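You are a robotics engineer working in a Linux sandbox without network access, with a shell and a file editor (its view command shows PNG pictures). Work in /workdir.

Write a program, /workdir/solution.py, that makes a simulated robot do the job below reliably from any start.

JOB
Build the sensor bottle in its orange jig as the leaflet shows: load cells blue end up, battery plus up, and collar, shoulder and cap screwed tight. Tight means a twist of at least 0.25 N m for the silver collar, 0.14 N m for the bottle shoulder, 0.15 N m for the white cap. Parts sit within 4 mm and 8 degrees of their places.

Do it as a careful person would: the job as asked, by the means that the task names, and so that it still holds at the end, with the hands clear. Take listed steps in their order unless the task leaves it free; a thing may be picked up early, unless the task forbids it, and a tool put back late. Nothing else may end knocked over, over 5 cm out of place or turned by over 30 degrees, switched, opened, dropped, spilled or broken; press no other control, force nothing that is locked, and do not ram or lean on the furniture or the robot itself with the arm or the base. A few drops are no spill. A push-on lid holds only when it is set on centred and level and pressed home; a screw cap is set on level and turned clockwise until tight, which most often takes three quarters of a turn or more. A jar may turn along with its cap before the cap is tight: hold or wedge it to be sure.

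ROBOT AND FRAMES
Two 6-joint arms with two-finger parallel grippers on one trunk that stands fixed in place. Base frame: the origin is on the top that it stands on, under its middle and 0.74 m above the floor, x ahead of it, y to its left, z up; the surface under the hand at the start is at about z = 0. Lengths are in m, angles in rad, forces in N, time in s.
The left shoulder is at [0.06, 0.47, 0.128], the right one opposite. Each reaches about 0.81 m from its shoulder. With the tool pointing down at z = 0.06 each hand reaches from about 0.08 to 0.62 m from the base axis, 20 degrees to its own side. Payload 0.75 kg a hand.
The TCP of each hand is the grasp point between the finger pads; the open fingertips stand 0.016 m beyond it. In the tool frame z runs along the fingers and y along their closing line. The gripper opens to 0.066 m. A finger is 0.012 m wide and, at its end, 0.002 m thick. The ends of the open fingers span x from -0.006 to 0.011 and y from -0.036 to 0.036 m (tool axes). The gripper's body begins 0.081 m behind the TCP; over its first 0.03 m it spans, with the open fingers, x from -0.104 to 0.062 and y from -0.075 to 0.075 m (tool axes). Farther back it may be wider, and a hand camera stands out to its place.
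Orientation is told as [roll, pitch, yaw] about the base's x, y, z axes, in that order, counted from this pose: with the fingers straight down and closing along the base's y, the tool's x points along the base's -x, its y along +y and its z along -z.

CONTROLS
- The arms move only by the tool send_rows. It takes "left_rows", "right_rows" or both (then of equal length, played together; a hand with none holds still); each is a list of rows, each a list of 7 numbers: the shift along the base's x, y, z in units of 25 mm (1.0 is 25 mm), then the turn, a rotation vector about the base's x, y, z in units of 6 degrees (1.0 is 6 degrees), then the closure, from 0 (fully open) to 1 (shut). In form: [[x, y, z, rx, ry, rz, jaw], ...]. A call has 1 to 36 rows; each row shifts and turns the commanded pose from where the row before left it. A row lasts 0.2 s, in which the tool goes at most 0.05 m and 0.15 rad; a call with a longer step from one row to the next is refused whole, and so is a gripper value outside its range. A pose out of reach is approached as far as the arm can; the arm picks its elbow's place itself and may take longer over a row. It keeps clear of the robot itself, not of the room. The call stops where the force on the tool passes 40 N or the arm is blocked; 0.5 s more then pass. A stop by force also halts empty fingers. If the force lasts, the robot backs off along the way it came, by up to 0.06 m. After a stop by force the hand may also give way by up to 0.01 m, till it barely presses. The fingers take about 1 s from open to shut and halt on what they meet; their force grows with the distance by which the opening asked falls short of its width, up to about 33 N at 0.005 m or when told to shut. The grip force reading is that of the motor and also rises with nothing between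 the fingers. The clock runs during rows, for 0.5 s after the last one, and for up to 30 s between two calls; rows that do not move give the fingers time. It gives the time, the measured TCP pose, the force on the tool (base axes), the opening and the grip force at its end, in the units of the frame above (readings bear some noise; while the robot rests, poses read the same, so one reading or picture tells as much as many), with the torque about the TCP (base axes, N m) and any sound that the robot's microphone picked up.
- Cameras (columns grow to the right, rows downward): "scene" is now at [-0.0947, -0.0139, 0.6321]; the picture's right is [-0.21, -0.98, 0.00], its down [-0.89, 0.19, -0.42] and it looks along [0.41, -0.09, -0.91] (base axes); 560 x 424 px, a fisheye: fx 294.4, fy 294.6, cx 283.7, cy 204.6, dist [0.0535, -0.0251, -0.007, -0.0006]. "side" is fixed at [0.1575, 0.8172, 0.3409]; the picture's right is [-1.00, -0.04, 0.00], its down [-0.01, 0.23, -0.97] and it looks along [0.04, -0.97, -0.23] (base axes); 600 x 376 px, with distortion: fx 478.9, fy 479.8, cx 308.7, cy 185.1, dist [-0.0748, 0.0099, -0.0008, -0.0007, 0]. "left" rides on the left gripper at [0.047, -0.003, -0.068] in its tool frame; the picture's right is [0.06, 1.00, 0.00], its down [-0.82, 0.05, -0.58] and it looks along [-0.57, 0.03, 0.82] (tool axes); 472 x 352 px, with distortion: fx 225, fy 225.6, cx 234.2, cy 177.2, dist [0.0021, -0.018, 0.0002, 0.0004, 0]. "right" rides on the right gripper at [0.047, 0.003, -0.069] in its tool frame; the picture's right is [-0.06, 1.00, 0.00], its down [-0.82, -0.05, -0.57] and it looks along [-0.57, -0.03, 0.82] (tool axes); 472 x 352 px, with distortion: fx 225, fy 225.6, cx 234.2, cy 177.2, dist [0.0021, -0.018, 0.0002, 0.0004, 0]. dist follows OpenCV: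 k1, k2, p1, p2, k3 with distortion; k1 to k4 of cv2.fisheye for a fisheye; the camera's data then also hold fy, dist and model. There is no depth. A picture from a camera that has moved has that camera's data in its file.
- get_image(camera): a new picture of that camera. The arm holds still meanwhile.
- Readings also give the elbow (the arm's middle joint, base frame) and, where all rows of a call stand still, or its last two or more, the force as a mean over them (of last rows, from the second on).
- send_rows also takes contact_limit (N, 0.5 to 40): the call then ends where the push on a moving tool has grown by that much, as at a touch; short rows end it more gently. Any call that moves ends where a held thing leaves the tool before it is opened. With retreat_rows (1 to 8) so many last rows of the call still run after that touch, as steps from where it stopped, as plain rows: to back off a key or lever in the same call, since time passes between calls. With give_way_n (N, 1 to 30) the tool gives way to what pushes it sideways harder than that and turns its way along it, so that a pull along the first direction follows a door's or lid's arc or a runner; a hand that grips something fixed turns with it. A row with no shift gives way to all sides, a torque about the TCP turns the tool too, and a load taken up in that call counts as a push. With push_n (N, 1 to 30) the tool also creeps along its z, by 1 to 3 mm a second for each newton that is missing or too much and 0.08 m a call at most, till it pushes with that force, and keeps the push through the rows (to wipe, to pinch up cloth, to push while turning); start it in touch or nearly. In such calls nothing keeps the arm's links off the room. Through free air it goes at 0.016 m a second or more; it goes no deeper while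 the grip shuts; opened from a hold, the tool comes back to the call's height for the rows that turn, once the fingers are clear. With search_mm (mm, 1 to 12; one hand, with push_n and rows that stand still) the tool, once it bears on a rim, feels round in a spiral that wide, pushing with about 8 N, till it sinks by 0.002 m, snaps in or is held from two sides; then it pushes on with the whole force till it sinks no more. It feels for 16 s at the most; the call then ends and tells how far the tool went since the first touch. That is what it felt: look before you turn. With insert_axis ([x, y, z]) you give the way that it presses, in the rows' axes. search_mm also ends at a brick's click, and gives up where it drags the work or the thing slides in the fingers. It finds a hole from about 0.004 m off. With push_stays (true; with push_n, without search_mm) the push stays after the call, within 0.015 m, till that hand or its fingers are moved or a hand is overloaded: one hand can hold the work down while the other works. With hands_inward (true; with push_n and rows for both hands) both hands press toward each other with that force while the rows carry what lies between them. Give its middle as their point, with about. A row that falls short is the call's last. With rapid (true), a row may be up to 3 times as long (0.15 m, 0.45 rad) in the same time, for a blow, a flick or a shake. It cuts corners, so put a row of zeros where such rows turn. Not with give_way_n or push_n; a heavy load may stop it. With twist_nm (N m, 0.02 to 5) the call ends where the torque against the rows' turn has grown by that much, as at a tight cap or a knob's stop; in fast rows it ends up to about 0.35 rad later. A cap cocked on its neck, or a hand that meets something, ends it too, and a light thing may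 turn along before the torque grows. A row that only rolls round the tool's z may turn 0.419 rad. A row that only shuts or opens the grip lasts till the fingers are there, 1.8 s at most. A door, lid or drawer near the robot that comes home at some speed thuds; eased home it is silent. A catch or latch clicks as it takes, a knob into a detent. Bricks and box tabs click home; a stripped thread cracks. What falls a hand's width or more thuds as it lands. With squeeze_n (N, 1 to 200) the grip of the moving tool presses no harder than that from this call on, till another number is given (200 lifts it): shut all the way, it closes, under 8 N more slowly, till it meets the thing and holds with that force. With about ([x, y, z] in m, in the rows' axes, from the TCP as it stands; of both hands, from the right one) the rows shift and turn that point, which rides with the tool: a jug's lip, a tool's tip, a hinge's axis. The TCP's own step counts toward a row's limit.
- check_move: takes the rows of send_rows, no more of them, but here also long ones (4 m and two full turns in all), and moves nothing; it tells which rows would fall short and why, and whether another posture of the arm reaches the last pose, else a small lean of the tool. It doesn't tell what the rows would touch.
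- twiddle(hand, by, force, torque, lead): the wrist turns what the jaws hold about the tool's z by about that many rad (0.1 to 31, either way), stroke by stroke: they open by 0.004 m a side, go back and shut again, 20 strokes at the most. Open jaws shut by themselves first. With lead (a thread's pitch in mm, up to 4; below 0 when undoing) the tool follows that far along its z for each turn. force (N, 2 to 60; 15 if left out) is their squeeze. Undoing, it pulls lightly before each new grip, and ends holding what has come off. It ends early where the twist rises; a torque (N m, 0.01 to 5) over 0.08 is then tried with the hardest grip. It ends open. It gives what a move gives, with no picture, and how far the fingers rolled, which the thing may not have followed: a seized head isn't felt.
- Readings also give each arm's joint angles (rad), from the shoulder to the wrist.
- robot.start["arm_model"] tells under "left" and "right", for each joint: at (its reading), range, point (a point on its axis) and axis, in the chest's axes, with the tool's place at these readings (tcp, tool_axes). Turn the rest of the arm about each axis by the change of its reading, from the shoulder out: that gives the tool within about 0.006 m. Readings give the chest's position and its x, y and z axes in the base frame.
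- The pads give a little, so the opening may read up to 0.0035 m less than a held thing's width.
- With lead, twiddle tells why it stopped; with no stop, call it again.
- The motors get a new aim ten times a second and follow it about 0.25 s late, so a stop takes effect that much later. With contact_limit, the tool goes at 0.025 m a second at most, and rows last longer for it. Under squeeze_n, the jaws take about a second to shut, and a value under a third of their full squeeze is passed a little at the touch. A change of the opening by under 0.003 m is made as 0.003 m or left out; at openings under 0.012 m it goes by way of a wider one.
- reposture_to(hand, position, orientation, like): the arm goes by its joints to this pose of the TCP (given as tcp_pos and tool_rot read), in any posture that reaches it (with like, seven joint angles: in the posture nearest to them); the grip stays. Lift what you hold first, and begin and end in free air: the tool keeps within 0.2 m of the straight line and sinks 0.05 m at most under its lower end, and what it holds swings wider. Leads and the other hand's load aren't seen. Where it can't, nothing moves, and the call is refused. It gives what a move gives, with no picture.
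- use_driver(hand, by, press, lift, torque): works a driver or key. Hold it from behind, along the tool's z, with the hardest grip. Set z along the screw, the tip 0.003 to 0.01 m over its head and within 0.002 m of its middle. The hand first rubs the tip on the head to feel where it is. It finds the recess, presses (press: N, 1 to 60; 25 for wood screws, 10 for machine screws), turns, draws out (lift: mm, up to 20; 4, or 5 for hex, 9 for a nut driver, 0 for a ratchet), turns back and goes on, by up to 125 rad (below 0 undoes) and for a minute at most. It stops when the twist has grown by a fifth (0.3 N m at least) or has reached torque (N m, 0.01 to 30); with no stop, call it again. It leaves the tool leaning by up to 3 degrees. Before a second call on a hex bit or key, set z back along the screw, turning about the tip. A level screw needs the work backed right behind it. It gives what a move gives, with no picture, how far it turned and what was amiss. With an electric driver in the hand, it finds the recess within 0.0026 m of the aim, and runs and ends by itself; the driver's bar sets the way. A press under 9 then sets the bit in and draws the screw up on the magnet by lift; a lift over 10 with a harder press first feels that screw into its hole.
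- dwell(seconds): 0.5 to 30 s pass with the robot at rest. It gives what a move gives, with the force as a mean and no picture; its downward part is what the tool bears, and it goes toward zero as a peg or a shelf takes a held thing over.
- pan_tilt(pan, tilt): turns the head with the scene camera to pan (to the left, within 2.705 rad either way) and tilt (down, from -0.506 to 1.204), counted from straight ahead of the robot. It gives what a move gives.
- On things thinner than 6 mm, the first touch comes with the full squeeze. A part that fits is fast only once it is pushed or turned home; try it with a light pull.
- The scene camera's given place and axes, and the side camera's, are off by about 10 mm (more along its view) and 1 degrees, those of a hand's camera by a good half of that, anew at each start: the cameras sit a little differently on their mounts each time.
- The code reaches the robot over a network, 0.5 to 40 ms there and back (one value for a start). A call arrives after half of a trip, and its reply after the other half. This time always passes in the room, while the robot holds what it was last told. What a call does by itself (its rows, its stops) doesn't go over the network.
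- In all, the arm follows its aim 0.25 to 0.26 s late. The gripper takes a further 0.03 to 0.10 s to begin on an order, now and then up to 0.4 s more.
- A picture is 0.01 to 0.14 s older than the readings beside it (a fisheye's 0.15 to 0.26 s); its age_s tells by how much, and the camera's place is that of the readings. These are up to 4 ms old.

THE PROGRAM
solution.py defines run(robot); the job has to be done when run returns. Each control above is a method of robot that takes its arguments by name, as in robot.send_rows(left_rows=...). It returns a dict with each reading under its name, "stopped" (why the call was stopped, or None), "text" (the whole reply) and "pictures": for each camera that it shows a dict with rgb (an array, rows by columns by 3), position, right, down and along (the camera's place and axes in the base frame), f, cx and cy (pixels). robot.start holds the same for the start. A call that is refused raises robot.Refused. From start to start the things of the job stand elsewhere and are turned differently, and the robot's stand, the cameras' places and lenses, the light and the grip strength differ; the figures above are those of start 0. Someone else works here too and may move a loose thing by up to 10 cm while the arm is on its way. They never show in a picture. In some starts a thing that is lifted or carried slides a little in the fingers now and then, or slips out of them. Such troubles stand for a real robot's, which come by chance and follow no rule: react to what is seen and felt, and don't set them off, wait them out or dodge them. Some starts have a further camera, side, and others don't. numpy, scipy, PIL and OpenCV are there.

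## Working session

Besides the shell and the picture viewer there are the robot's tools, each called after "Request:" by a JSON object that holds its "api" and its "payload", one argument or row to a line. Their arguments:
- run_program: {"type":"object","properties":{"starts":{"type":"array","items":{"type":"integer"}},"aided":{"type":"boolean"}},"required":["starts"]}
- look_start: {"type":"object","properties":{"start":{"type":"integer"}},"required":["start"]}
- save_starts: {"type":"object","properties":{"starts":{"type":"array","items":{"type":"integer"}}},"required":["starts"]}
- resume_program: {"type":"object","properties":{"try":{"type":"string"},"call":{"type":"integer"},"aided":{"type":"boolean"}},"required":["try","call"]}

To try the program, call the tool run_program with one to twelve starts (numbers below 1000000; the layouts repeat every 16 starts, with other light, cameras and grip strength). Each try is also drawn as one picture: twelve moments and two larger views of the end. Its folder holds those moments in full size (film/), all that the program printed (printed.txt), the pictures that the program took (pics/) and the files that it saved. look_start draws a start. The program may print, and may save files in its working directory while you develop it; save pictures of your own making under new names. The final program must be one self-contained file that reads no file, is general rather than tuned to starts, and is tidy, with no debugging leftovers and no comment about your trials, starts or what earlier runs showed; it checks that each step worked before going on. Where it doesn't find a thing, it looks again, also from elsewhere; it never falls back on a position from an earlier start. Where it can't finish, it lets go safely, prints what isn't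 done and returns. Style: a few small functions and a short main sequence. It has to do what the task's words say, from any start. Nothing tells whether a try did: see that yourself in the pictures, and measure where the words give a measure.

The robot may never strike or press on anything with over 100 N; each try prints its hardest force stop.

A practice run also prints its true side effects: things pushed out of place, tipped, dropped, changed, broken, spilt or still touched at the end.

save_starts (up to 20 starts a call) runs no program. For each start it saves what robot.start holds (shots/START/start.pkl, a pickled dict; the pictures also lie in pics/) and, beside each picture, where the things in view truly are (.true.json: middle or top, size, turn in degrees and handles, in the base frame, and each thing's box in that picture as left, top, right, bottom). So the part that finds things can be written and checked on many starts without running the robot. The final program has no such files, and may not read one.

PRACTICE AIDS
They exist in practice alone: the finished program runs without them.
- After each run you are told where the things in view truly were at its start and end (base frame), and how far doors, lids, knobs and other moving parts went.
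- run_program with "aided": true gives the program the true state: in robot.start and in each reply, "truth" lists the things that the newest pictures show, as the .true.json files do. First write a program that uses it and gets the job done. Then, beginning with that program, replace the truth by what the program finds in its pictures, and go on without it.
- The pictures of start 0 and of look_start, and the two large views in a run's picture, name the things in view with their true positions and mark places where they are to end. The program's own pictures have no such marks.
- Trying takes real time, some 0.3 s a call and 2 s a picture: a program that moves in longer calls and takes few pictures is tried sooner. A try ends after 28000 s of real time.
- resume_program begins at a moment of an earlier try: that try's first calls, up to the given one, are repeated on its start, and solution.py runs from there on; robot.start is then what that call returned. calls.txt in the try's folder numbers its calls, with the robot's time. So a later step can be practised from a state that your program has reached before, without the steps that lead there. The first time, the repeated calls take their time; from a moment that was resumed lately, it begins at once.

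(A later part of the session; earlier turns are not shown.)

```bash
cd /workdir/dev; wc -l *.py build.sh; cat build.sh; cat a_base.py b_vis.py
```

```text
  145 a_base.py
  270 b_vis.py
   98 c_shapes.py
   19 crop.py
   91 d_calib.py
  142 e_arm.py
  106 f_plan.py
  137 g_grips.py
   92 h_bench.py
  145 i_steps.py
   15 mont.py
    9 off.py
   16 plan_all.py
   41 t0.py
    6 t4.py
   11 t5.py
   76 tools.py
  120 z_debug.py
    4 build.sh
 1543 total
#!/bin/bash
# build.sh [extra files]
cd /workdir/dev; cat a_*.py b_*.py c_*.py d_*.py e_*.py f_*.py g_*.py $(ls h_*.py i_*.py j_*.py 2>/dev/null) "$@" > /workdir/solution.py
python -m py_compile /workdir/solution.py
"""Builds the sensor bottle in its jig with two arms.

Every part has a small 3D model.  The models are fitted to the edges in the hand cameras'
pictures, which tells where a part and its place truly are; the arms are then corrected
until the two line up.  Lengths are in metres, poses are 4 x 4 matrices.
"""
from functools import cache

import cv2
import numpy as np
from scipy.spatial import cKDTree
from scipy.spatial.transform import Rotation

MM = 0.001
DEG = np.pi / 180
X, Y, Z = np.eye(3)
TOOL_DOWN = np.diag([-1.0, 1.0, -1.0])


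# ---------------------------------------------------------------- poses

def pose(shift=(0, 0, 0), turn=(0, 0, 0)):
    """A pose from a shift and a rotation vector or matrix."""
    T = np.eye(4)
    T[:3, :3] = turn if np.ndim(turn) == 2 else cv2.Rodrigues(np.array(turn, float))[0]
    T[:3, 3] = shift
    return T


def inv(T):
    return pose(-T[:3, :3].T @ T[:3, 3], T[:3, :3].T)


def apply(T, points):
    return np.asarray(points) @ T[:3, :3].T + T[:3, 3]


def rotvec(R):
    return Rotation.from_matrix(R[:3, :3]).as_rotvec()


def gap(A, B):
    """The shift and the turn that take pose A to pose B."""
    return np.r_[B[:3, 3] - A[:3, 3], rotvec(B[:3, :3] @ A[:3, :3].T)]


def moved(T, step):
    """Pose T after a shift and a turn about its own origin."""
    return pose(T[:3, 3] + step[:3], pose(turn=step[3:])[:3, :3] @ T[:3, :3])


def norm(v):
    return np.linalg.norm(v, axis=-1)


def unit(v):
    return v / (norm(v)[..., None] + 1e-12)


def raised(T, height):
    return pose(Z * height) @ T


def angle_about(axis, a, b):
    """The turn about the axis that takes direction a toward direction b."""
    return np.arctan2(axis @ np.cross(a, b), a @ b - (a @ axis) * (b @ axis))


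def tool_pose(reading, side):
    R = Rotation.from_euler("xyz", reading[side + "_tool_rot"]).as_matrix()
    return pose(reading[side + "_tcp_pos"], R @ TOOL_DOWN)


class Chain:
    """The kinematics of one arm."""

    def __init__(self, start, side):
        model = start["arm_model"][side]
        used = [i for i, axis in enumerate(model["axis"]) if any(axis)]
        chest = np.array(start["chest position"])
        self.zero = np.array(model["at"])[used]
        self.range = np.array(model["range"])[used]
        self.points = np.array(model["point"])[used] + chest
        self.axes = unit(np.array(model["axis"])[used])
        R = Rotation.from_matrix(np.array(model["tool_axes"]).T).as_matrix()
        self.tool = pose(model["tcp"] + chest, R)
        self.shoulder = self.points[1]

    def links(self, q):
        """How the links have moved from where the model tells them."""
        T, result = np.eye(4), []
        for axis, point, angle in zip(self.axes, self.points, q - self.zero):
            link = pose(turn=axis * angle)
            link[:3, 3] = point - link[:3, :3] @ point
            T = T @ link
            result.append(T)
        return np.array(result)

    def forward(self, q):
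        return self.links(q)[-1] @ self.tool

    def joint_axes(self, q):
        """A point on each joint's axis, and its direction."""
        links = self.links(q)
        return (np.einsum("nij,nj->ni", links[:, :3, :3], self.points) + links[:, :3, 3],
                np.einsum("nij,nj->ni", links[:, :3, :3], self.axes))

    def jacobian(self, q, point):
        """How each joint shifts this point of the tool, and turns the tool."""
        points, axes = self.joint_axes(q)
        return np.c_[np.cross(axes, point - points), axes].T

    def levers(self, q):
        """The lever by which the hand's weight works on each joint."""
        return self.jacobian(q, apply(self.forward(q), [0, 0, -0.1]))[2]

    def inverse(self, goal, forward=None, rounds=3):
        """The joint angles at which forward() gives this pose of the tool, or None."""
        aim = goal
        for _ in range(rounds - 1):
            q = self.ideal_inverse(aim)
            if q is None:
                return None
            aim = goal @ inv((forward or self.forward)(q)) @ aim
        return self.ideal_inverse(aim)

    def ideal_inverse(self, goal):
        def turned(*joints):
            return np.linalg.multi_dot([np.eye(3)] + [pose(turn=axes[i] * turns[i])[:3, :3] for i in joints])

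        axes, turns, z = self.axes, np.zeros(6), self.tool[:3, 2]
        shoulder, elbow, wrist = self.points[[1, 2, 4]]
        whole = goal @ inv(self.tool)
        upper, fore, reach = elbow - shoulder, wrist - elbow, apply(whole, wrist) - shoulder
        bend = (reach @ reach - upper @ upper - fore @ fore) / (2 * norm(upper) * norm(fore))
        if abs(bend) >= 1:
            return None
        turns[0] = angle_about(axes[0], wrist - shoulder, reach)
        turns[2] = np.arccos(bend) - angle_about(axes[2], upper, fore)
        turns[1] = angle_about(axes[1], upper + turned(2) @ fore, reach @ turned(0))
        rest = turned(0, 1, 2).T @ whole[:3, :3]
        turns[3] = angle_about(axes[3], z, rest @ z)
        turns[4] = angle_about(axes[4], z, rest @ z @ turned(3))
        turns[5] = angle_about(axes[5], axes[4], rest @ axes[4] @ turned(3, 4))
        return (self.zero + turns + np.pi) % (2 * np.pi) - np.pi


# ---------------------------------------------------------------- fitting models to pictures

COLOURS = {
    "table": (130, 130, 130), "orange": (180, 88, 35), "green": (40, 125, 50),
    "hole": (12, 25, 12), "black": (32, 32, 32), "blue": (50, 85, 165),
    "white": (195, 192, 185), "brass": (150, 105, 25), "purple": (68, 32, 95),
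    "yellow": (190, 150, 30), "teal": (40, 135, 135), "metal": (135, 135, 135),
    "finger": (32, 32, 32),
}
STUFF = {name: i for i, name in enumerate(COLOURS)}


def tint(rgb):
    """Brightness (as a logarithm) and two hue values that hardly change with the light."""
    rgb = np.asarray(rgb, np.float32)
    r, g, b = rgb[..., 0], rgb[..., 1], rgb[..., 2]
    total = r + g + b + 60
    return np.stack([0.25 * np.log(total), (r - g) / total, (r + g - 2 * b) / total / 1.7], -1)


TINTS = tint(list(COLOURS.values()))


class Mesh:
    """Triangles with a material each, and the edges between them."""

    def __init__(self, faces):
        tris = [(f[0], f[i], f[i + 1], STUFF[m]) for f, m in faces for i in range(1, len(f) - 1)]
        corners = np.array([t[:3] for t in tris], float) * MM
        normals = np.cross(corners[:, 1] - corners[:, 0], corners[:, 2] - corners[:, 0])
        keep = norm(normals) > 1e-12
        self.corners, self.normals = corners[keep], unit(normals[keep] * 1e6)
        self.stuff = np.array([t[3] for t in tris])[keep]
        sides = {}
        for i, tri in enumerate(np.round(self.corners, 6).tolist()):
            for a, b in ((0, 1), (1, 2), (2, 0)):
                sides.setdefault(tuple(sorted((tuple(tri[a]), tuple(tri[b])))), []).append(i)
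        self.edges = np.array(list(sides))
        self.beside = np.array([(f[0], f[-1]) for f in sides.values()])
        a, b = self.beside.T
        self.sharp = ((a == b) | (self.stuff[a] != self.stuff[b])
                      | (np.sum(self.normals[a] * self.normals[b], 1) < 0.8))

    def cloud(self, spacing):
        """Points all over the surface, about so many millimetres apart."""
        a, b, c = self.corners.transpose(1, 0, 2)
        share = np.cumsum(norm(np.cross(b - a, c - a))) / (spacing * MM) ** 2 / 2
        chosen = np.searchsorted(share, np.arange(0.5, share[-1]))
        weights = np.random.default_rng(0).dirichlet([0.7] * 3, len(chosen))
        return np.einsum("ij,ijk->ik", weights, self.corners[chosen])


class Body:
    """A mesh at a pose in the camera's frame.  With a covariance, the pose is to be fitted."""

    def __init__(self, mesh, T, cov=None):
        self.mesh, self.T, self.prior, self.cov = mesh, T, T, cov
        self.match, self.count, self.doubt = 0.0, 0, cov


class View:
    """One picture and its lens."""

    def __init__(self, picture):
        self.rgb = picture["rgb"].astype(np.float32)
        self.focal = np.array([picture["f"], picture["fy"]])
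        self.centre = np.array([picture["cx"], picture["cy"]])
        self.dist = np.array(picture["dist"], float)
        self.fisheye = picture["model"] == "fisheye"
        axes = np.array([picture["right"], picture["down"], picture["along"]]).T
        self.T = pose(picture["position"], Rotation.from_matrix(axes).as_matrix())
        pixels = self.rgb[::4, ::4].reshape(-1, 3)
        grey = pixels[(np.ptp(pixels, axis=1) < 0.25 * pixels.max(1)) & (pixels.max(1) > 75)]
        if len(grey) > 200:
            self.rgb *= (135 / np.median(grey, axis=0)).astype(np.float32)
        self.tint = tint(self.rgb)

    def project(self, points):
        """Pixels of points given in the camera's frame."""
        xy = points[..., :2] / np.maximum(points[..., 2:], 1e-3)
        r2 = np.sum(xy ** 2, -1, keepdims=True)
        if self.fisheye:
            r = np.sqrt(r2) + 1e-9
            t = np.arctan(r)
            xy = xy * t * (1 + sum(k * t ** (2 * i + 2) for i, k in enumerate(self.dist))) / r
        else:
            k1, k2, p1, p2, k3 = self.dist
            r2 = np.minimum(r2, 2.5)
            p = np.array([p2, p1])
            xy = xy * (1 + k1 * r2 + k2 * r2 ** 2 + k3 * r2 ** 3 + 2 * (xy @ p)[..., None]) + r2 * p
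        return xy * self.focal + self.centre

    def ray(self, pixels):
        """Directions (z = 1) of pixels in the camera's frame."""
        pixels = np.asarray(pixels, float)
        xy = (pixels - self.centre) / self.focal
        for _ in range(25):
            rays = np.concatenate([xy, np.ones_like(xy[..., :1])], -1)
            xy = xy + (pixels - self.project(rays)) / self.focal
        return rays

    def inside(self, pixels, margin=3):
        size = np.array(self.rgb.shape[1::-1])
        return np.all((pixels > margin) & (pixels < size - 1 - margin), -1)


def first_hits(rays, corners):
    """For each ray (z = 1), the index of the nearest triangle that it meets (or -1), and its depth."""
    a, b, c = corners.transpose(1, 0, 2)
    sides = np.stack([np.cross(b, c), np.cross(c, a), np.cross(a, b)])
    sides /= np.sum(a * sides[0], 1)[:, None] + 1e-30
    flat = corners[..., :2] / np.maximum(corners[..., 2:], 1e-4)
    low, high = flat.min(1), flat.max(1)
    hits, depths = np.full(len(rays), -1), np.full(len(rays), np.inf)
    for batch in np.array_split(np.argsort(rays[:, 0]), len(rays) // 100 + 1):
        near = np.flatnonzero(np.all((high >= rays[batch, :2].min(0, initial=9))
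                                     & (low <= rays[batch, :2].max(0, initial=-9)), 1))
        if len(near):
            weights = sides[:, near] @ rays[batch].T
            nearness = np.where(weights.min(0) >= 0, weights.sum(0), 0)
            hits[batch] = np.where(nearness.max(0) > 0, near[nearness.argmax(0)], -1)
            depths[batch] = 1 / (nearness.max(0) + 1e-9)
    return hits, depths


def outline(view, bodies, spacing=2.5):
    """For each body: points and directions of its visible edges, and the materials beside them."""
    corners = [apply(b.T, b.mesh.corners) for b in bodies]
    front = [np.sum(c[:, 0] * (b.mesh.normals @ b.T[:3, :3].T), 1) < 0 for b, c in zip(bodies, corners)]
    shown = np.flatnonzero(np.concatenate(front))
    scene = np.concatenate(corners)[shown]
    stuff = np.concatenate([b.mesh.stuff for b in bodies])
    result = []
    for body, facing in zip(bodies, front):
        if body.cov is None:
            result.append(None)
            continue
        f = facing[body.mesh.beside]
        chosen = (f[:, 0] != f[:, 1]) | (body.mesh.sharp & f.any(1))
        ends = body.mesh.edges[chosen]
        pixels = view.project(apply(body.T, ends))
        total = np.r_[0, np.cumsum(np.minimum(norm(pixels[:, 1] - pixels[:, 0]), 400))]
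        marks = np.arange(spacing / 2, total[-1], spacing)
        edge = np.searchsorted(total, marks) - 1
        along = ends[edge, 1] - ends[edge, 0]
        points = ends[edge, 0] + along * ((marks - total[edge]) / np.diff(total)[edge])[:, None]
        seen = apply(body.T, points)
        rays = seen / np.maximum(seen[:, 2:], 1e-3)
        keep = (seen[:, 2] > 0.02) & (norm(rays[:, :2]) < 1.6) & view.inside(view.project(seen))
        points, along, rays = points[keep], unit(along[keep]), rays[keep]
        across = unit(np.cross(rays, along @ body.T[:3, :3].T) * [1, 1, 0]) * 2e-4
        hits, depths = first_hits(np.r_[rays - across, rays + across], scene)
        visible = depths.reshape(2, -1).max(0) > seen[keep, 2] - 0.3 * MM
        sides = np.where(hits < 0, STUFF["table"], stuff[shown[hits]]).reshape(2, -1).T
        visible &= np.any(sides != STUFF["finger"], axis=1)
        result.append((points[visible], along[visible], sides[visible]))
    return result


def edge_normals(view, T, points, along):
    seen = apply(T, points)
    pixels = view.project(seen)
    tangent = unit(view.project(seen + 1e-4 * along @ T[:3, :3].T) - pixels)
    return seen, pixels, np.c_[-tangent[:, 1], tangent[:, 0]]


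def edge_evidence(view, pixels, normals, sides, reach):
    """Along each normal: offsets, the picture's contrast there, and how it suits the materials."""
    offsets = np.arange(-reach - 0.5, reach + 0.6, 0.5)
    line = pixels[:, None] + offsets[:, None] * normals[:, None]
    tangent = np.c_[normals[:, 1], -normals[:, 0]][:, None]
    grids = [(line + k * tangent).astype(np.float32) for k in (-1, 0, 1)]
    rgb = sum(cv2.remap(view.rgb, g, None, cv2.INTER_CUBIC, borderMode=cv2.BORDER_REPLICATE)
              for g in grids) / 3
    contrast = norm(rgb[:, 2:] - rgb[:, :-2])
    tints = tint(np.maximum(rgb, 0))
    wide = np.pad(tints, ((0, 0), (1, 1), (0, 0)), "edge")
    change = wide[:, 4:] - wide[:, :-4]
    expected = TINTS[sides[:, 1]] - TINTS[sides[:, 0]]
    size = norm(expected)[:, None]
    known = np.sum(change * expected[:, None], 2) / (size + 1e-6)
    suits = np.clip(known / (0.3 * size + 0.01), 0, 1) * np.clip(known / (norm(change) + 1e-6), 0, 1)
    shading = np.abs(change[..., 0])
    blind = 0.5 * np.clip(shading / 0.06, 0, 1) * (shading / (norm(change) + 1e-6)) ** 4
    return offsets[1:-1], contrast, np.where(size > 0.07, suits, blind)


def pose_slopes(view, T, seen, pixels, normals):
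    """How far each edge moves along its normal for a shift and turn of the body."""
    shift = np.stack([np.sum((view.project(seen + 1e-5 * e) - pixels) * normals, 1) / 1e-5
                      for e in np.eye(3)], 1)
    return np.c_[shift, np.cross(seen - T[:3, 3], shift)]


def slide_into_place(view, body, edges, reach):
    """Coarse fit: the shift across the picture, then each other likely change, that suits best."""
    def score(shifts):
        index = np.clip(np.round((shifts - offsets[0]) * 2).astype(int), 0, len(offsets) - 1)
        return suits[np.arange(len(points)), index].mean(1)

    points, along, sides = (e[::1 + len(e) // 400] for e in edges)
    seen, pixels, normals = edge_normals(view, body.T, points, along)
    offsets, _, suits = edge_evidence(view, pixels, normals, sides, int(reach * 1.5))
    suits = cv2.blur(cv2.dilate(suits.astype(np.float32), np.ones((1, 3))), (5, 1))
    grid = np.mgrid[-reach:reach + 1, -reach:reach + 1].reshape(2, -1).T
    shift = grid[np.argmax(score(grid @ normals.T) * (1 - 0.15 * (norm(grid) / reach) ** 2))]
    slopes = pose_slopes(view, body.T, seen, pixels, normals)
    lhs = slopes.T @ slopes / len(points) * 4 + np.linalg.inv(body.cov)
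    step = np.linalg.solve(lhs, slopes.T @ (normals @ shift) / len(points) * 4)
    root = np.linalg.cholesky(body.cov)
    for mode in np.linalg.svd(slopes @ root, full_matrices=False)[2] @ root.T:
        sizes = np.linspace(-1, 1, 31) * min(3, reach / np.abs(slopes @ mode).max())
        step += mode * sizes[np.argmax(score((step + sizes[:, None] * mode) @ slopes.T) - 0.002 * sizes ** 2)]
    body.T = moved(body.T, step)


def nearest_edges(view, pixels, normals, sides, reach):
    """The offset of the best edge near each point, and how far it is to be trusted."""
    offsets, contrast, suits = edge_evidence(view, pixels, normals, sides, int(reach + 1))
    mid = contrast[:, 1:-1]
    peak = (mid >= contrast[:, :-2]) & (mid > contrast[:, 2:])
    worth = peak * suits[:, 1:-1] * np.clip(mid / 14, 0, 1)
    best = (worth * np.exp(-0.5 * (offsets[1:-1] / (0.7 * reach)) ** 2)).argmax(1)
    rows = np.arange(len(best))
    a, b, c = (contrast[rows, best + k] for k in range(3))
    fine = np.clip(0.25 * (a - c) / (a - 2 * b + c - 1e-6), -0.25, 0.25)
    return offsets[best + 1] + fine, worth[rows, best]


def refine(view, body, edges, reach):
    """One round of the fine fit.  All edges between the same two materials may be a little off alike."""
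    points, along, sides = edges
    seen, pixels, normals = edge_normals(view, body.T, points, along)
    found, worth = nearest_edges(view, pixels, normals, sides, reach)
    pairs = sides.min(1) * len(STUFF) + sides.max(1)
    blur = (pairs[:, None] == np.unique(pairs)) * np.sign(sides[:, :1] - sides[:, 1:]) * 0.2
    slopes = np.c_[pose_slopes(view, body.T, seen, pixels, normals), blur]
    stiff, (back, step) = np.eye(slopes.shape[1]), np.zeros((2, slopes.shape[1]))
    stiff[:6, :6], back[:6] = np.linalg.inv(body.cov), gap(body.T, body.prior)
    for width in (1.5 * reach, reach, 0.7 * reach, 0.7 * reach):
        weight = worth * np.clip(1 - ((found - slopes @ step) / width) ** 2, 0, 1) ** 2
        lhs = slopes.T * weight @ slopes + stiff
        step = np.linalg.solve(lhs, slopes.T @ (weight * found) + stiff @ back)
    body.T = moved(body.T, step[:6])
    clear = norm(TINTS[sides[:, 1]] - TINTS[sides[:, 0]]) > 0.07
    clear = clear if clear.sum() > 0.25 * len(clear) else ~clear
    good = (np.abs(found - slopes @ step) < 1.0) & (worth > 0.15)
    body.match, body.count, body.doubt = good[clear].mean(), int(good.sum()), np.linalg.inv(lhs)[:6, :6]


def fit(view, bodies, reach=12):
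    """Fits the poses of all bodies that have a covariance; the others only hide things."""
    for stage in ((0,), (5, 4, 3), (2.5, 2, 1.5), (1.5, 1.5))[0 if reach else 1:]:
        for body, edges in zip(bodies, outline(view, bodies)):
            if edges is None or len(edges[0]) < 12:
                continue
            for width in stage:
                refine(view, body, edges, width) if width else slide_into_place(view, body, edges, reach)


def best_fit(view, mesh, guesses, cov, reach, others=()):
    """Fits the mesh from each of these poses.  Returns the body that suits the picture best."""
    bodies = [Body(mesh, T, cov) for T in guesses]
    for body in bodies:
        fit(view, [body, *others], reach)
    best = max(bodies, key=lambda body: body.match)
    fit(view, [best, *others], 4)
    return best
```

```bash
cd /workdir/dev; cat c_shapes.py d_calib.py e_arm.py
```

```text
# ---------------------------------------------------------------- shapes (in millimetres)

def lathe(profile, stuff, at=(0, 0), steps=48):
    """Faces of a turned shape.  The profile's (radius, height) points run up its outside."""
    angles = np.linspace(0, 2 * np.pi, steps + 1)
    rings = [np.c_[at[0] + r * np.cos(angles), at[1] + r * np.sin(angles), np.full(steps + 1, z)]
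             for r, z in profile]
    stuff = [stuff] * len(profile) if isinstance(stuff, str) else stuff
    return [([a[i], a[i + 1], b[i + 1], b[i]], m)
            for a, b, m in zip(rings, rings[1:], stuff) for i in range(steps)]


def loft(lower, upper, stuff):
    """Faces of the solid between two convex outlines, both anticlockwise from above."""
    n = len(lower)
    walls = [[lower[i], lower[(i + 1) % n], upper[(i + 1) % n], upper[i]] for i in range(n)]
    return [(face, stuff) for face in walls + [lower[::-1], upper]]


def rectangle(x, y, z, length, width):
    return [(x + a * length / 2, y + b * width / 2, z) for a, b in ((-1, -1), (1, -1), (1, 1), (-1, 1))]


def block(x, y, length, width, bottom, top, stuff):
    return loft(rectangle(x, y, bottom, length, width), rectangle(x, y, top, length, width), stuff)


def placed(faces, T):
    return [(apply(T, face), stuff) for face, stuff in faces]


def finger_faces(width):
    """The two fingertips at this opening, in the tool's frame."""
    def section(z, x0, x1, y0, y1):
        return rectangle((x0 + x1) / 2, (width + y0 + y1) / 2, z, x1 - x0, y1 - y0)
    return mirrored(loft(section(-26, -17.4, 16.5, 4.3, 20.3), section(16, -1.6, 8.4, -0.1, 1.4), "finger"))


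def knuckle_faces(width):
    return mirrored(block(0, width / 2 + 20, 66, 34, -55, -24, "finger"))


def mirrored(faces):
    return faces + [([(x, -y, z) for x, y, z in face[::-1]], stuff) for face, stuff in faces]


def pad_faces():
    """A curved black shell on a white spine, whose foot is the tab that goes into the slot."""
    def arc(radius, angle, z):
        return radius * np.cos(angle) - PAD_RADIUS, radius * np.sin(angle), z
    angles, faces = np.linspace(-40, 40, 11) * DEG, block(0, 0, 3.5, 16, 0, 90.05, "white")
    for a, b in zip(angles, angles[1:]):
        stave = loft(*([arc(26.9, a, z), arc(31, a, z), arc(31, b, z), arc(26.9, b, z)]
                       for z in (14.8, 90)), "black")
        faces += [stave[i] for i in (1, 3, 4, 5) + (0,) * bool(a == angles[0]) + (2,) * bool(b == angles[-1])]
    return faces


def frame_faces():
    """The green base with its eight slots, and the tube."""
    faces = lathe([(0, 17.5), (31, 17.5), (31, BASE_TOP), (0, BASE_TOP)], "green")
    faces += lathe([(10.5, BASE_TOP), (10.5, TUBE_TOP), (7.4, TUBE_TOP), (7.4, 100), (0, 100)],
                   ["metal", "metal", "hole", "hole"])
    slots = [(rectangle(CELL_RADIUS, 0, BASE_TOP + 0.02, 8.8, 12.8), "hole"),
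             (rectangle(PAD_RADIUS, 0, BASE_TOP + 0.02, 4.3, 16.8), "hole")]
    return faces + [face for turn in QUARTERS for face in placed(slots, turn)]


def rack_faces():
    faces = block(0, 0, 116, 230, 0, 5, "white")
    for y in RACK_ROWS:
        faces += block(-30, y, 16.4, 20.2, 5, 20, "white") + block(30, y, 15, 30, 5, 20, "white")
    return faces


BASE_TOP, TUBE_TOP, CELL_RADIUS, PAD_RADIUS = 42, 126, 16.65, 25.3
RACK_ROWS = (-82.5, -27.5, 27.5, 82.5)
QUARTERS = [pose(turn=Z * k * 90 * DEG) for k in range(4)]
SHAPES = {
    "jig": block(0, 0, 100.3, 100.3, 0, 5, "orange"),
    "frame": frame_faces(),
    "rack": rack_faces(),
    "stand": block(0, 0, 44, 44, 0, 5, "white") + lathe([(12.2, 5), (12.2, 25), (8.7, 25), (8.7, 5)], "white"),
    "weight": lathe([(0, 0), (7, 0), (7, 111), (0, 111)], "brass"),
    "cell": block(0, 0, 8, 12, 0, 54.4, "metal") + block(0, 0, 8, 12, 54.4, 64, "blue"),
    "pad": pad_faces(),
    "collar": lathe([(0, 0), (30.8, 0), (30.8, 5), (25, 5), (25, 29), (22.5, 29), (22.5, 25.2), (0, 25.2)],
                    "metal"),
    "board": lathe([(0, 0), (22.3, 0), (22.3, 1.8), (15.3, 1.8), (15.3, 13), (12.7, 13), (12.7, 2), (0, 2)],
                   "purple"),
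    "battery": lathe([(0, 0), (12.1, 0), (12.1, 21), (9.7, 21), (0, 21)], ["yellow"] * 3 + ["metal"]),
    "shoulder": lathe([(0, 25), (28, 25), (28, 0), (30.8, 0), (30.8, 29.5), (17.4, 58.2), (12.9, 58.2),
                       (12.9, 79), (0, 79)], "green"),
    "ring": lathe([(14.3, 0), (21.2, 0), (21.2, 8.5), (14.3, 8.5), (14.3, 0)], "teal"),
    "cap": lathe([(0, 0), (16.8, 0), (16.8, 16.7), (0, 16.7)], "white"),
}


# ---------------------------------------------------------------- where a hand truly is

class Calibration:
    """Learns one arm's errors from the camera poses that pictures of fixed things give.

    The errors: joint zeros (6), joint gains (6), sag under gravity (6), the arm's footing (6)
    and the camera's mount (6).
    """

    SPREAD = np.r_[[0.04] * 6, [0.008] * 6, [0.03] * 6, 0.015, 0.015, 0.003, 0.003, 0.003, 0.02,
                   [0.001] * 3, [0.008] * 3]

    def __init__(self, chain, mount):
        self.chain, self.first_mount = chain, mount
        self.errors, self.cov, self.sightings = np.zeros(30), np.diag(self.SPREAD ** 2), []

    @property
    def mount(self):
        return moved(self.first_mount, self.errors[24:])

    @property
    def footing(self):
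        return moved(pose(self.chain.shoulder), self.errors[18:24]) @ pose(-self.chain.shoulder)

    def drivers(self, q):
        """What the gain and the sag of each joint are multiplied with."""
        return q - [1.0, 0.3, 1.2, 0, 1.5, 0], self.chain.levers(q) + [0, 0.4, 0.25, 0, 0, 0]

    def tool(self, q):
        """The tool's true pose at these joint readings."""
        zeros, gains, sags = self.errors[:18].reshape(3, 6)
        swing, load = self.drivers(q)
        return self.footing @ self.chain.forward(q + zeros + gains * swing + sags * load)

    def joints(self, goal, rounds=3):
        """The joint readings at which the tool truly has this pose, or None."""
        back, zeros = inv(self.footing), self.errors[:6]
        q = self.chain.inverse(back @ goal, lambda q: back @ self.tool(q - zeros), rounds)
        return None if q is None else q - zeros

    def camera(self, q):
        """The camera's pose, and how it depends on the errors."""
        tool = self.tool(q)
        camera = tool @ self.mount
        swing, load = self.drivers(q)
        J = self.chain.jacobian(q + self.errors[:6], camera[:3, 3])
        return camera, np.c_[J, J * swing, J * load, lever_arm(camera[:3, 3] - self.chain.shoulder),
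                             both(tool[:3, :3])]

    def doubt(self, q):
        """The camera's pose and its covariance."""
        camera, H = self.camera(q)
        return camera, H @ self.cov @ H.T + wobble(camera)

    def learn(self, q, camera, cov):
        self.sightings.append((q, camera, np.linalg.inv(cov + wobble(camera))))
        for _ in range(3):
            lhs, rhs = np.diag(self.SPREAD ** -2), -self.errors / self.SPREAD ** 2
            for q, camera, weight in self.sightings:
                expected, H = self.camera(q)
                miss = gap(expected, camera)
                weight = weight / max(1.0, miss @ weight @ miss / 40) if len(self.sightings) > 4 else weight
                lhs, rhs = lhs + H.T @ weight @ H, rhs + H.T @ weight @ miss
            self.cov = np.linalg.inv(lhs)
            self.errors = self.errors + self.cov @ rhs


def both(R):
    """Turns a shift and a rotation vector together."""
    return np.kron(np.eye(2), R)


def lever_arm(offset):
    """Carries a shift and turn over to a point at this offset."""
    A = np.eye(6)
    A[:3, 3:] = np.cross(np.eye(3), offset).T
    return A


def spread(shift, turn, axes=np.eye(3)):
    """A pose's covariance from its likely errors in mm and degrees along the given axes."""
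    sigma = np.r_[np.ones(3) * shift * MM, np.ones(3) * turn * DEG]
    return both(axes) @ np.diag(sigma ** 2) @ both(axes).T


def wobble(camera):
    """What no calibration explains: play in the joints and noise in the readings."""
    A = lever_arm(-0.1 * camera[:3, 2])
    return A @ spread(0.35, 0.12) @ A.T


# ---------------------------------------------------------------- moving an arm

class Setback(Exception):
    """A step did not work out."""


class Arm:
    """One arm.  Each joint sags and trails its command by a dead band; the moves make up for both."""

    SAG = np.array([0, 39, 30, 80, 60, 0]) / 1000
    BAND = np.array([4, 10, 8, 3, 3.3, 4.4]) / 1000
    ROW = np.r_[[25 * MM] * 3, [6 * DEG] * 3]
    OPEN = 66

    def __init__(self, robot, side):
        self.robot, self.side, self.chain = robot, side, Chain(robot.start, side)
        self.read(robot.start)
        self.lead, self.bias, self.jaw, self.held = np.zeros(6), np.zeros(6), 0.0, None
        self.spin = np.sign(self.chain.axes[5] @ self.chain.tool[:3, 2])
        self.told_mount = inv(tool_pose(robot.start, side)) @ View(robot.start["pictures"][side]).T
        self.calibration = Calibration(self.chain, self.told_mount)

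    @property
    def tool(self):
        return self.calibration.tool(self.q)

    def read(self, reply):
        self.reply = reply
        self.q = self.chain.inverse(tool_pose(reply, self.side))
        self.width = reply[self.side + "_gripper_width"] / MM

    def command(self, aim):
        """The pose to command so that the arm, sagging, comes to these joint angles."""
        return self.chain.forward(aim + self.SAG * self.chain.levers(aim) + self.bias)

    def send(self, aims, **options):
        """Commands these joint angles in turn.  Returns why the arm stopped short, if it did."""
        poses = [self.command(aim) for aim in [self.q + self.lead, *aims]]
        rows = [[*(gap(a, b) / self.ROW), self.jaw] for a, b in zip(poses, poses[1:])]
        for i in range(0, len(rows), 36):
            self.read(self.robot.send_rows(**{self.side + "_rows": rows[i:i + 36]}, **options))
            if self.reply["stopped"]:
                self.lead = np.zeros(6)
                return self.reply["stopped"]
        self.lead = aims[-1] - self.q
        return None

    def follow(self, path, stride=35):
        """Goes through these joint angles, by so many millimetres a row at the most."""
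        aims, q, lead = [], self.q, np.clip(self.lead, -self.BAND, self.BAND)
        for goal in path:
            lead = np.where(np.abs(goal - q) > 0.7 * self.BAND + 0.002, np.sign(goal - q) * self.BAND, lead)
            rows = int(self.sweep(q, goal) / (stride * MM) * 1.4) + 1
            shares = np.linspace(0, 1, rows + 1)[1:]
            shares = 0.6 * shares + 0.4 * (1 - np.cos(np.pi * shares)) / 2
            aims += [q + lead + (goal - q) * share for share in shares]
            q = goal
        stopped = self.send(aims)
        lead = np.clip(self.lead, -self.BAND, self.BAND)
        self.lead, self.bias = lead, 0.9 * (self.bias + self.lead - lead)
        if stopped:
            raise Setback(f"the {self.side} arm stopped: {stopped}")

    def sweep(self, a, b):
        """How far the hand travels between two postures; a turn counts as at a 0.27 m radius."""
        poses = [self.chain.forward(q) for q in np.linspace(a, b, 5)]
        steps = [gap(p, q) for p, q in zip(poses, poses[1:])]
        return 4 * max(max(norm(step[:3]), 0.27 * norm(step[3:])) for step in steps)

    def joints(self, goal):
        q = self.calibration.joints(goal)
        if q is None:
            raise Setback(f"out of the {self.side} arm's reach")
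        return q

    def go(self, goal, within=3, stride=12):
        """Takes the tool straight to this pose, till it is within so many millimetres."""
        for _ in range(4):
            start = self.tool
            step = gap(start, goal)
            if norm(step[:3]) < within * MM and norm(step[3:]) < 0.4 * within * DEG:
                return
            legs = int(norm(step[:3]) / 0.03) + 1
            self.follow([self.joints(moved(start, step * (i + 1) / legs)) for i in range(legs)], stride)

    def lower(self, goal, point=(0, 0, 0), within=0.4):
        """Comes down on this pose in small steps, steering the given point of the tool, till it is
        there or stands on something.  Returns how far above the pose it has stopped.

        The joints that lower the hand never turn back, so only the first has a dead band to cross.
        """
        spot = apply(goal, point)
        slopes = self.chain.jacobian(self.q, spot)
        swing, pressing = slopes[:3, 0], -slopes[2] @ self.lead - np.abs(slopes[2]) @ self.BAND
        for i in range(40):
            tool = self.tool
            miss, turn = spot - apply(tool, point), gap(tool, goal)[3:]
            if miss[2] > -within * MM or pressing > 8 * MM:
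                break
            aside, drop = miss @ unit(swing), np.clip(-0.35 * miss[2], 0.8 * MM, 6 * MM)
            if abs(aside) > within * MM and miss[2] > -2.5 * MM and i < 16:
                drop = 0
            along = np.clip(0.7 * (miss * [1, 1, 0] - aside * unit(swing)), -0.5 * drop, 0.5 * drop)
            turn *= 0.5 * (miss[2] < -5 * MM and norm(turn) > 0.7 * DEG)
            aim = self.lead + self.joints(moved(tool @ pose(point), np.r_[along - Z * drop, turn]) @ inv(pose(point)))
            lead = np.clip(aim[0] - self.q[0], -0.007, 0.007)
            if abs(aside) > 0.75 * within * MM:
                aim[0] += 0.5 * aside / norm(swing) + np.sign(aside) * max(0, 0.003 - np.sign(aside) * lead)
            else:
                aim[0] -= 0.3 * lead
            if self.send([aim]):
                break
            sunk = apply(tool, point)[2] - apply(self.tool, point)[2]
            pressing = max(min(pressing, 0), pressing + drop - 2 * max(sunk, 0))
        return apply(self.tool, point)[2] - spot[2]

    def roll(self, angle):
        """Turns the wrist alone, clockwise as seen from above."""
        steps = np.linspace(0, angle, int(abs(angle) / 0.14) + 2)[1:]
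        self.send([self.q + self.lead + np.eye(6)[5] * self.spin * step for step in steps])

    @property
    def twist(self):
        return self.reply[self.side + "_wrist_torque"][2]

    def grip(self, width, squeeze=200):
        """Sets the opening in millimetres."""
        self.jaw = float(np.clip(1 - width / self.OPEN, 0, 1))
        self.send([self.q + self.lead] * 3, squeeze_n=squeeze)

    def look(self):
        """A picture from the hand's camera, which is placed where the calibration puts it."""
        view = View(self.robot.get_image(camera=self.side)["pictures"][self.side])
        view.T, view.cov = self.calibration.doubt(self.q)
        return view

    def finger_bodies(self, cov=None):
        """The fingers as the hand's camera sees them."""
        T = inv(self.calibration.mount)
        return [Body(Mesh(finger_faces(self.width)), T, cov), Body(Mesh(knuckle_faces(self.width)), T)]
```

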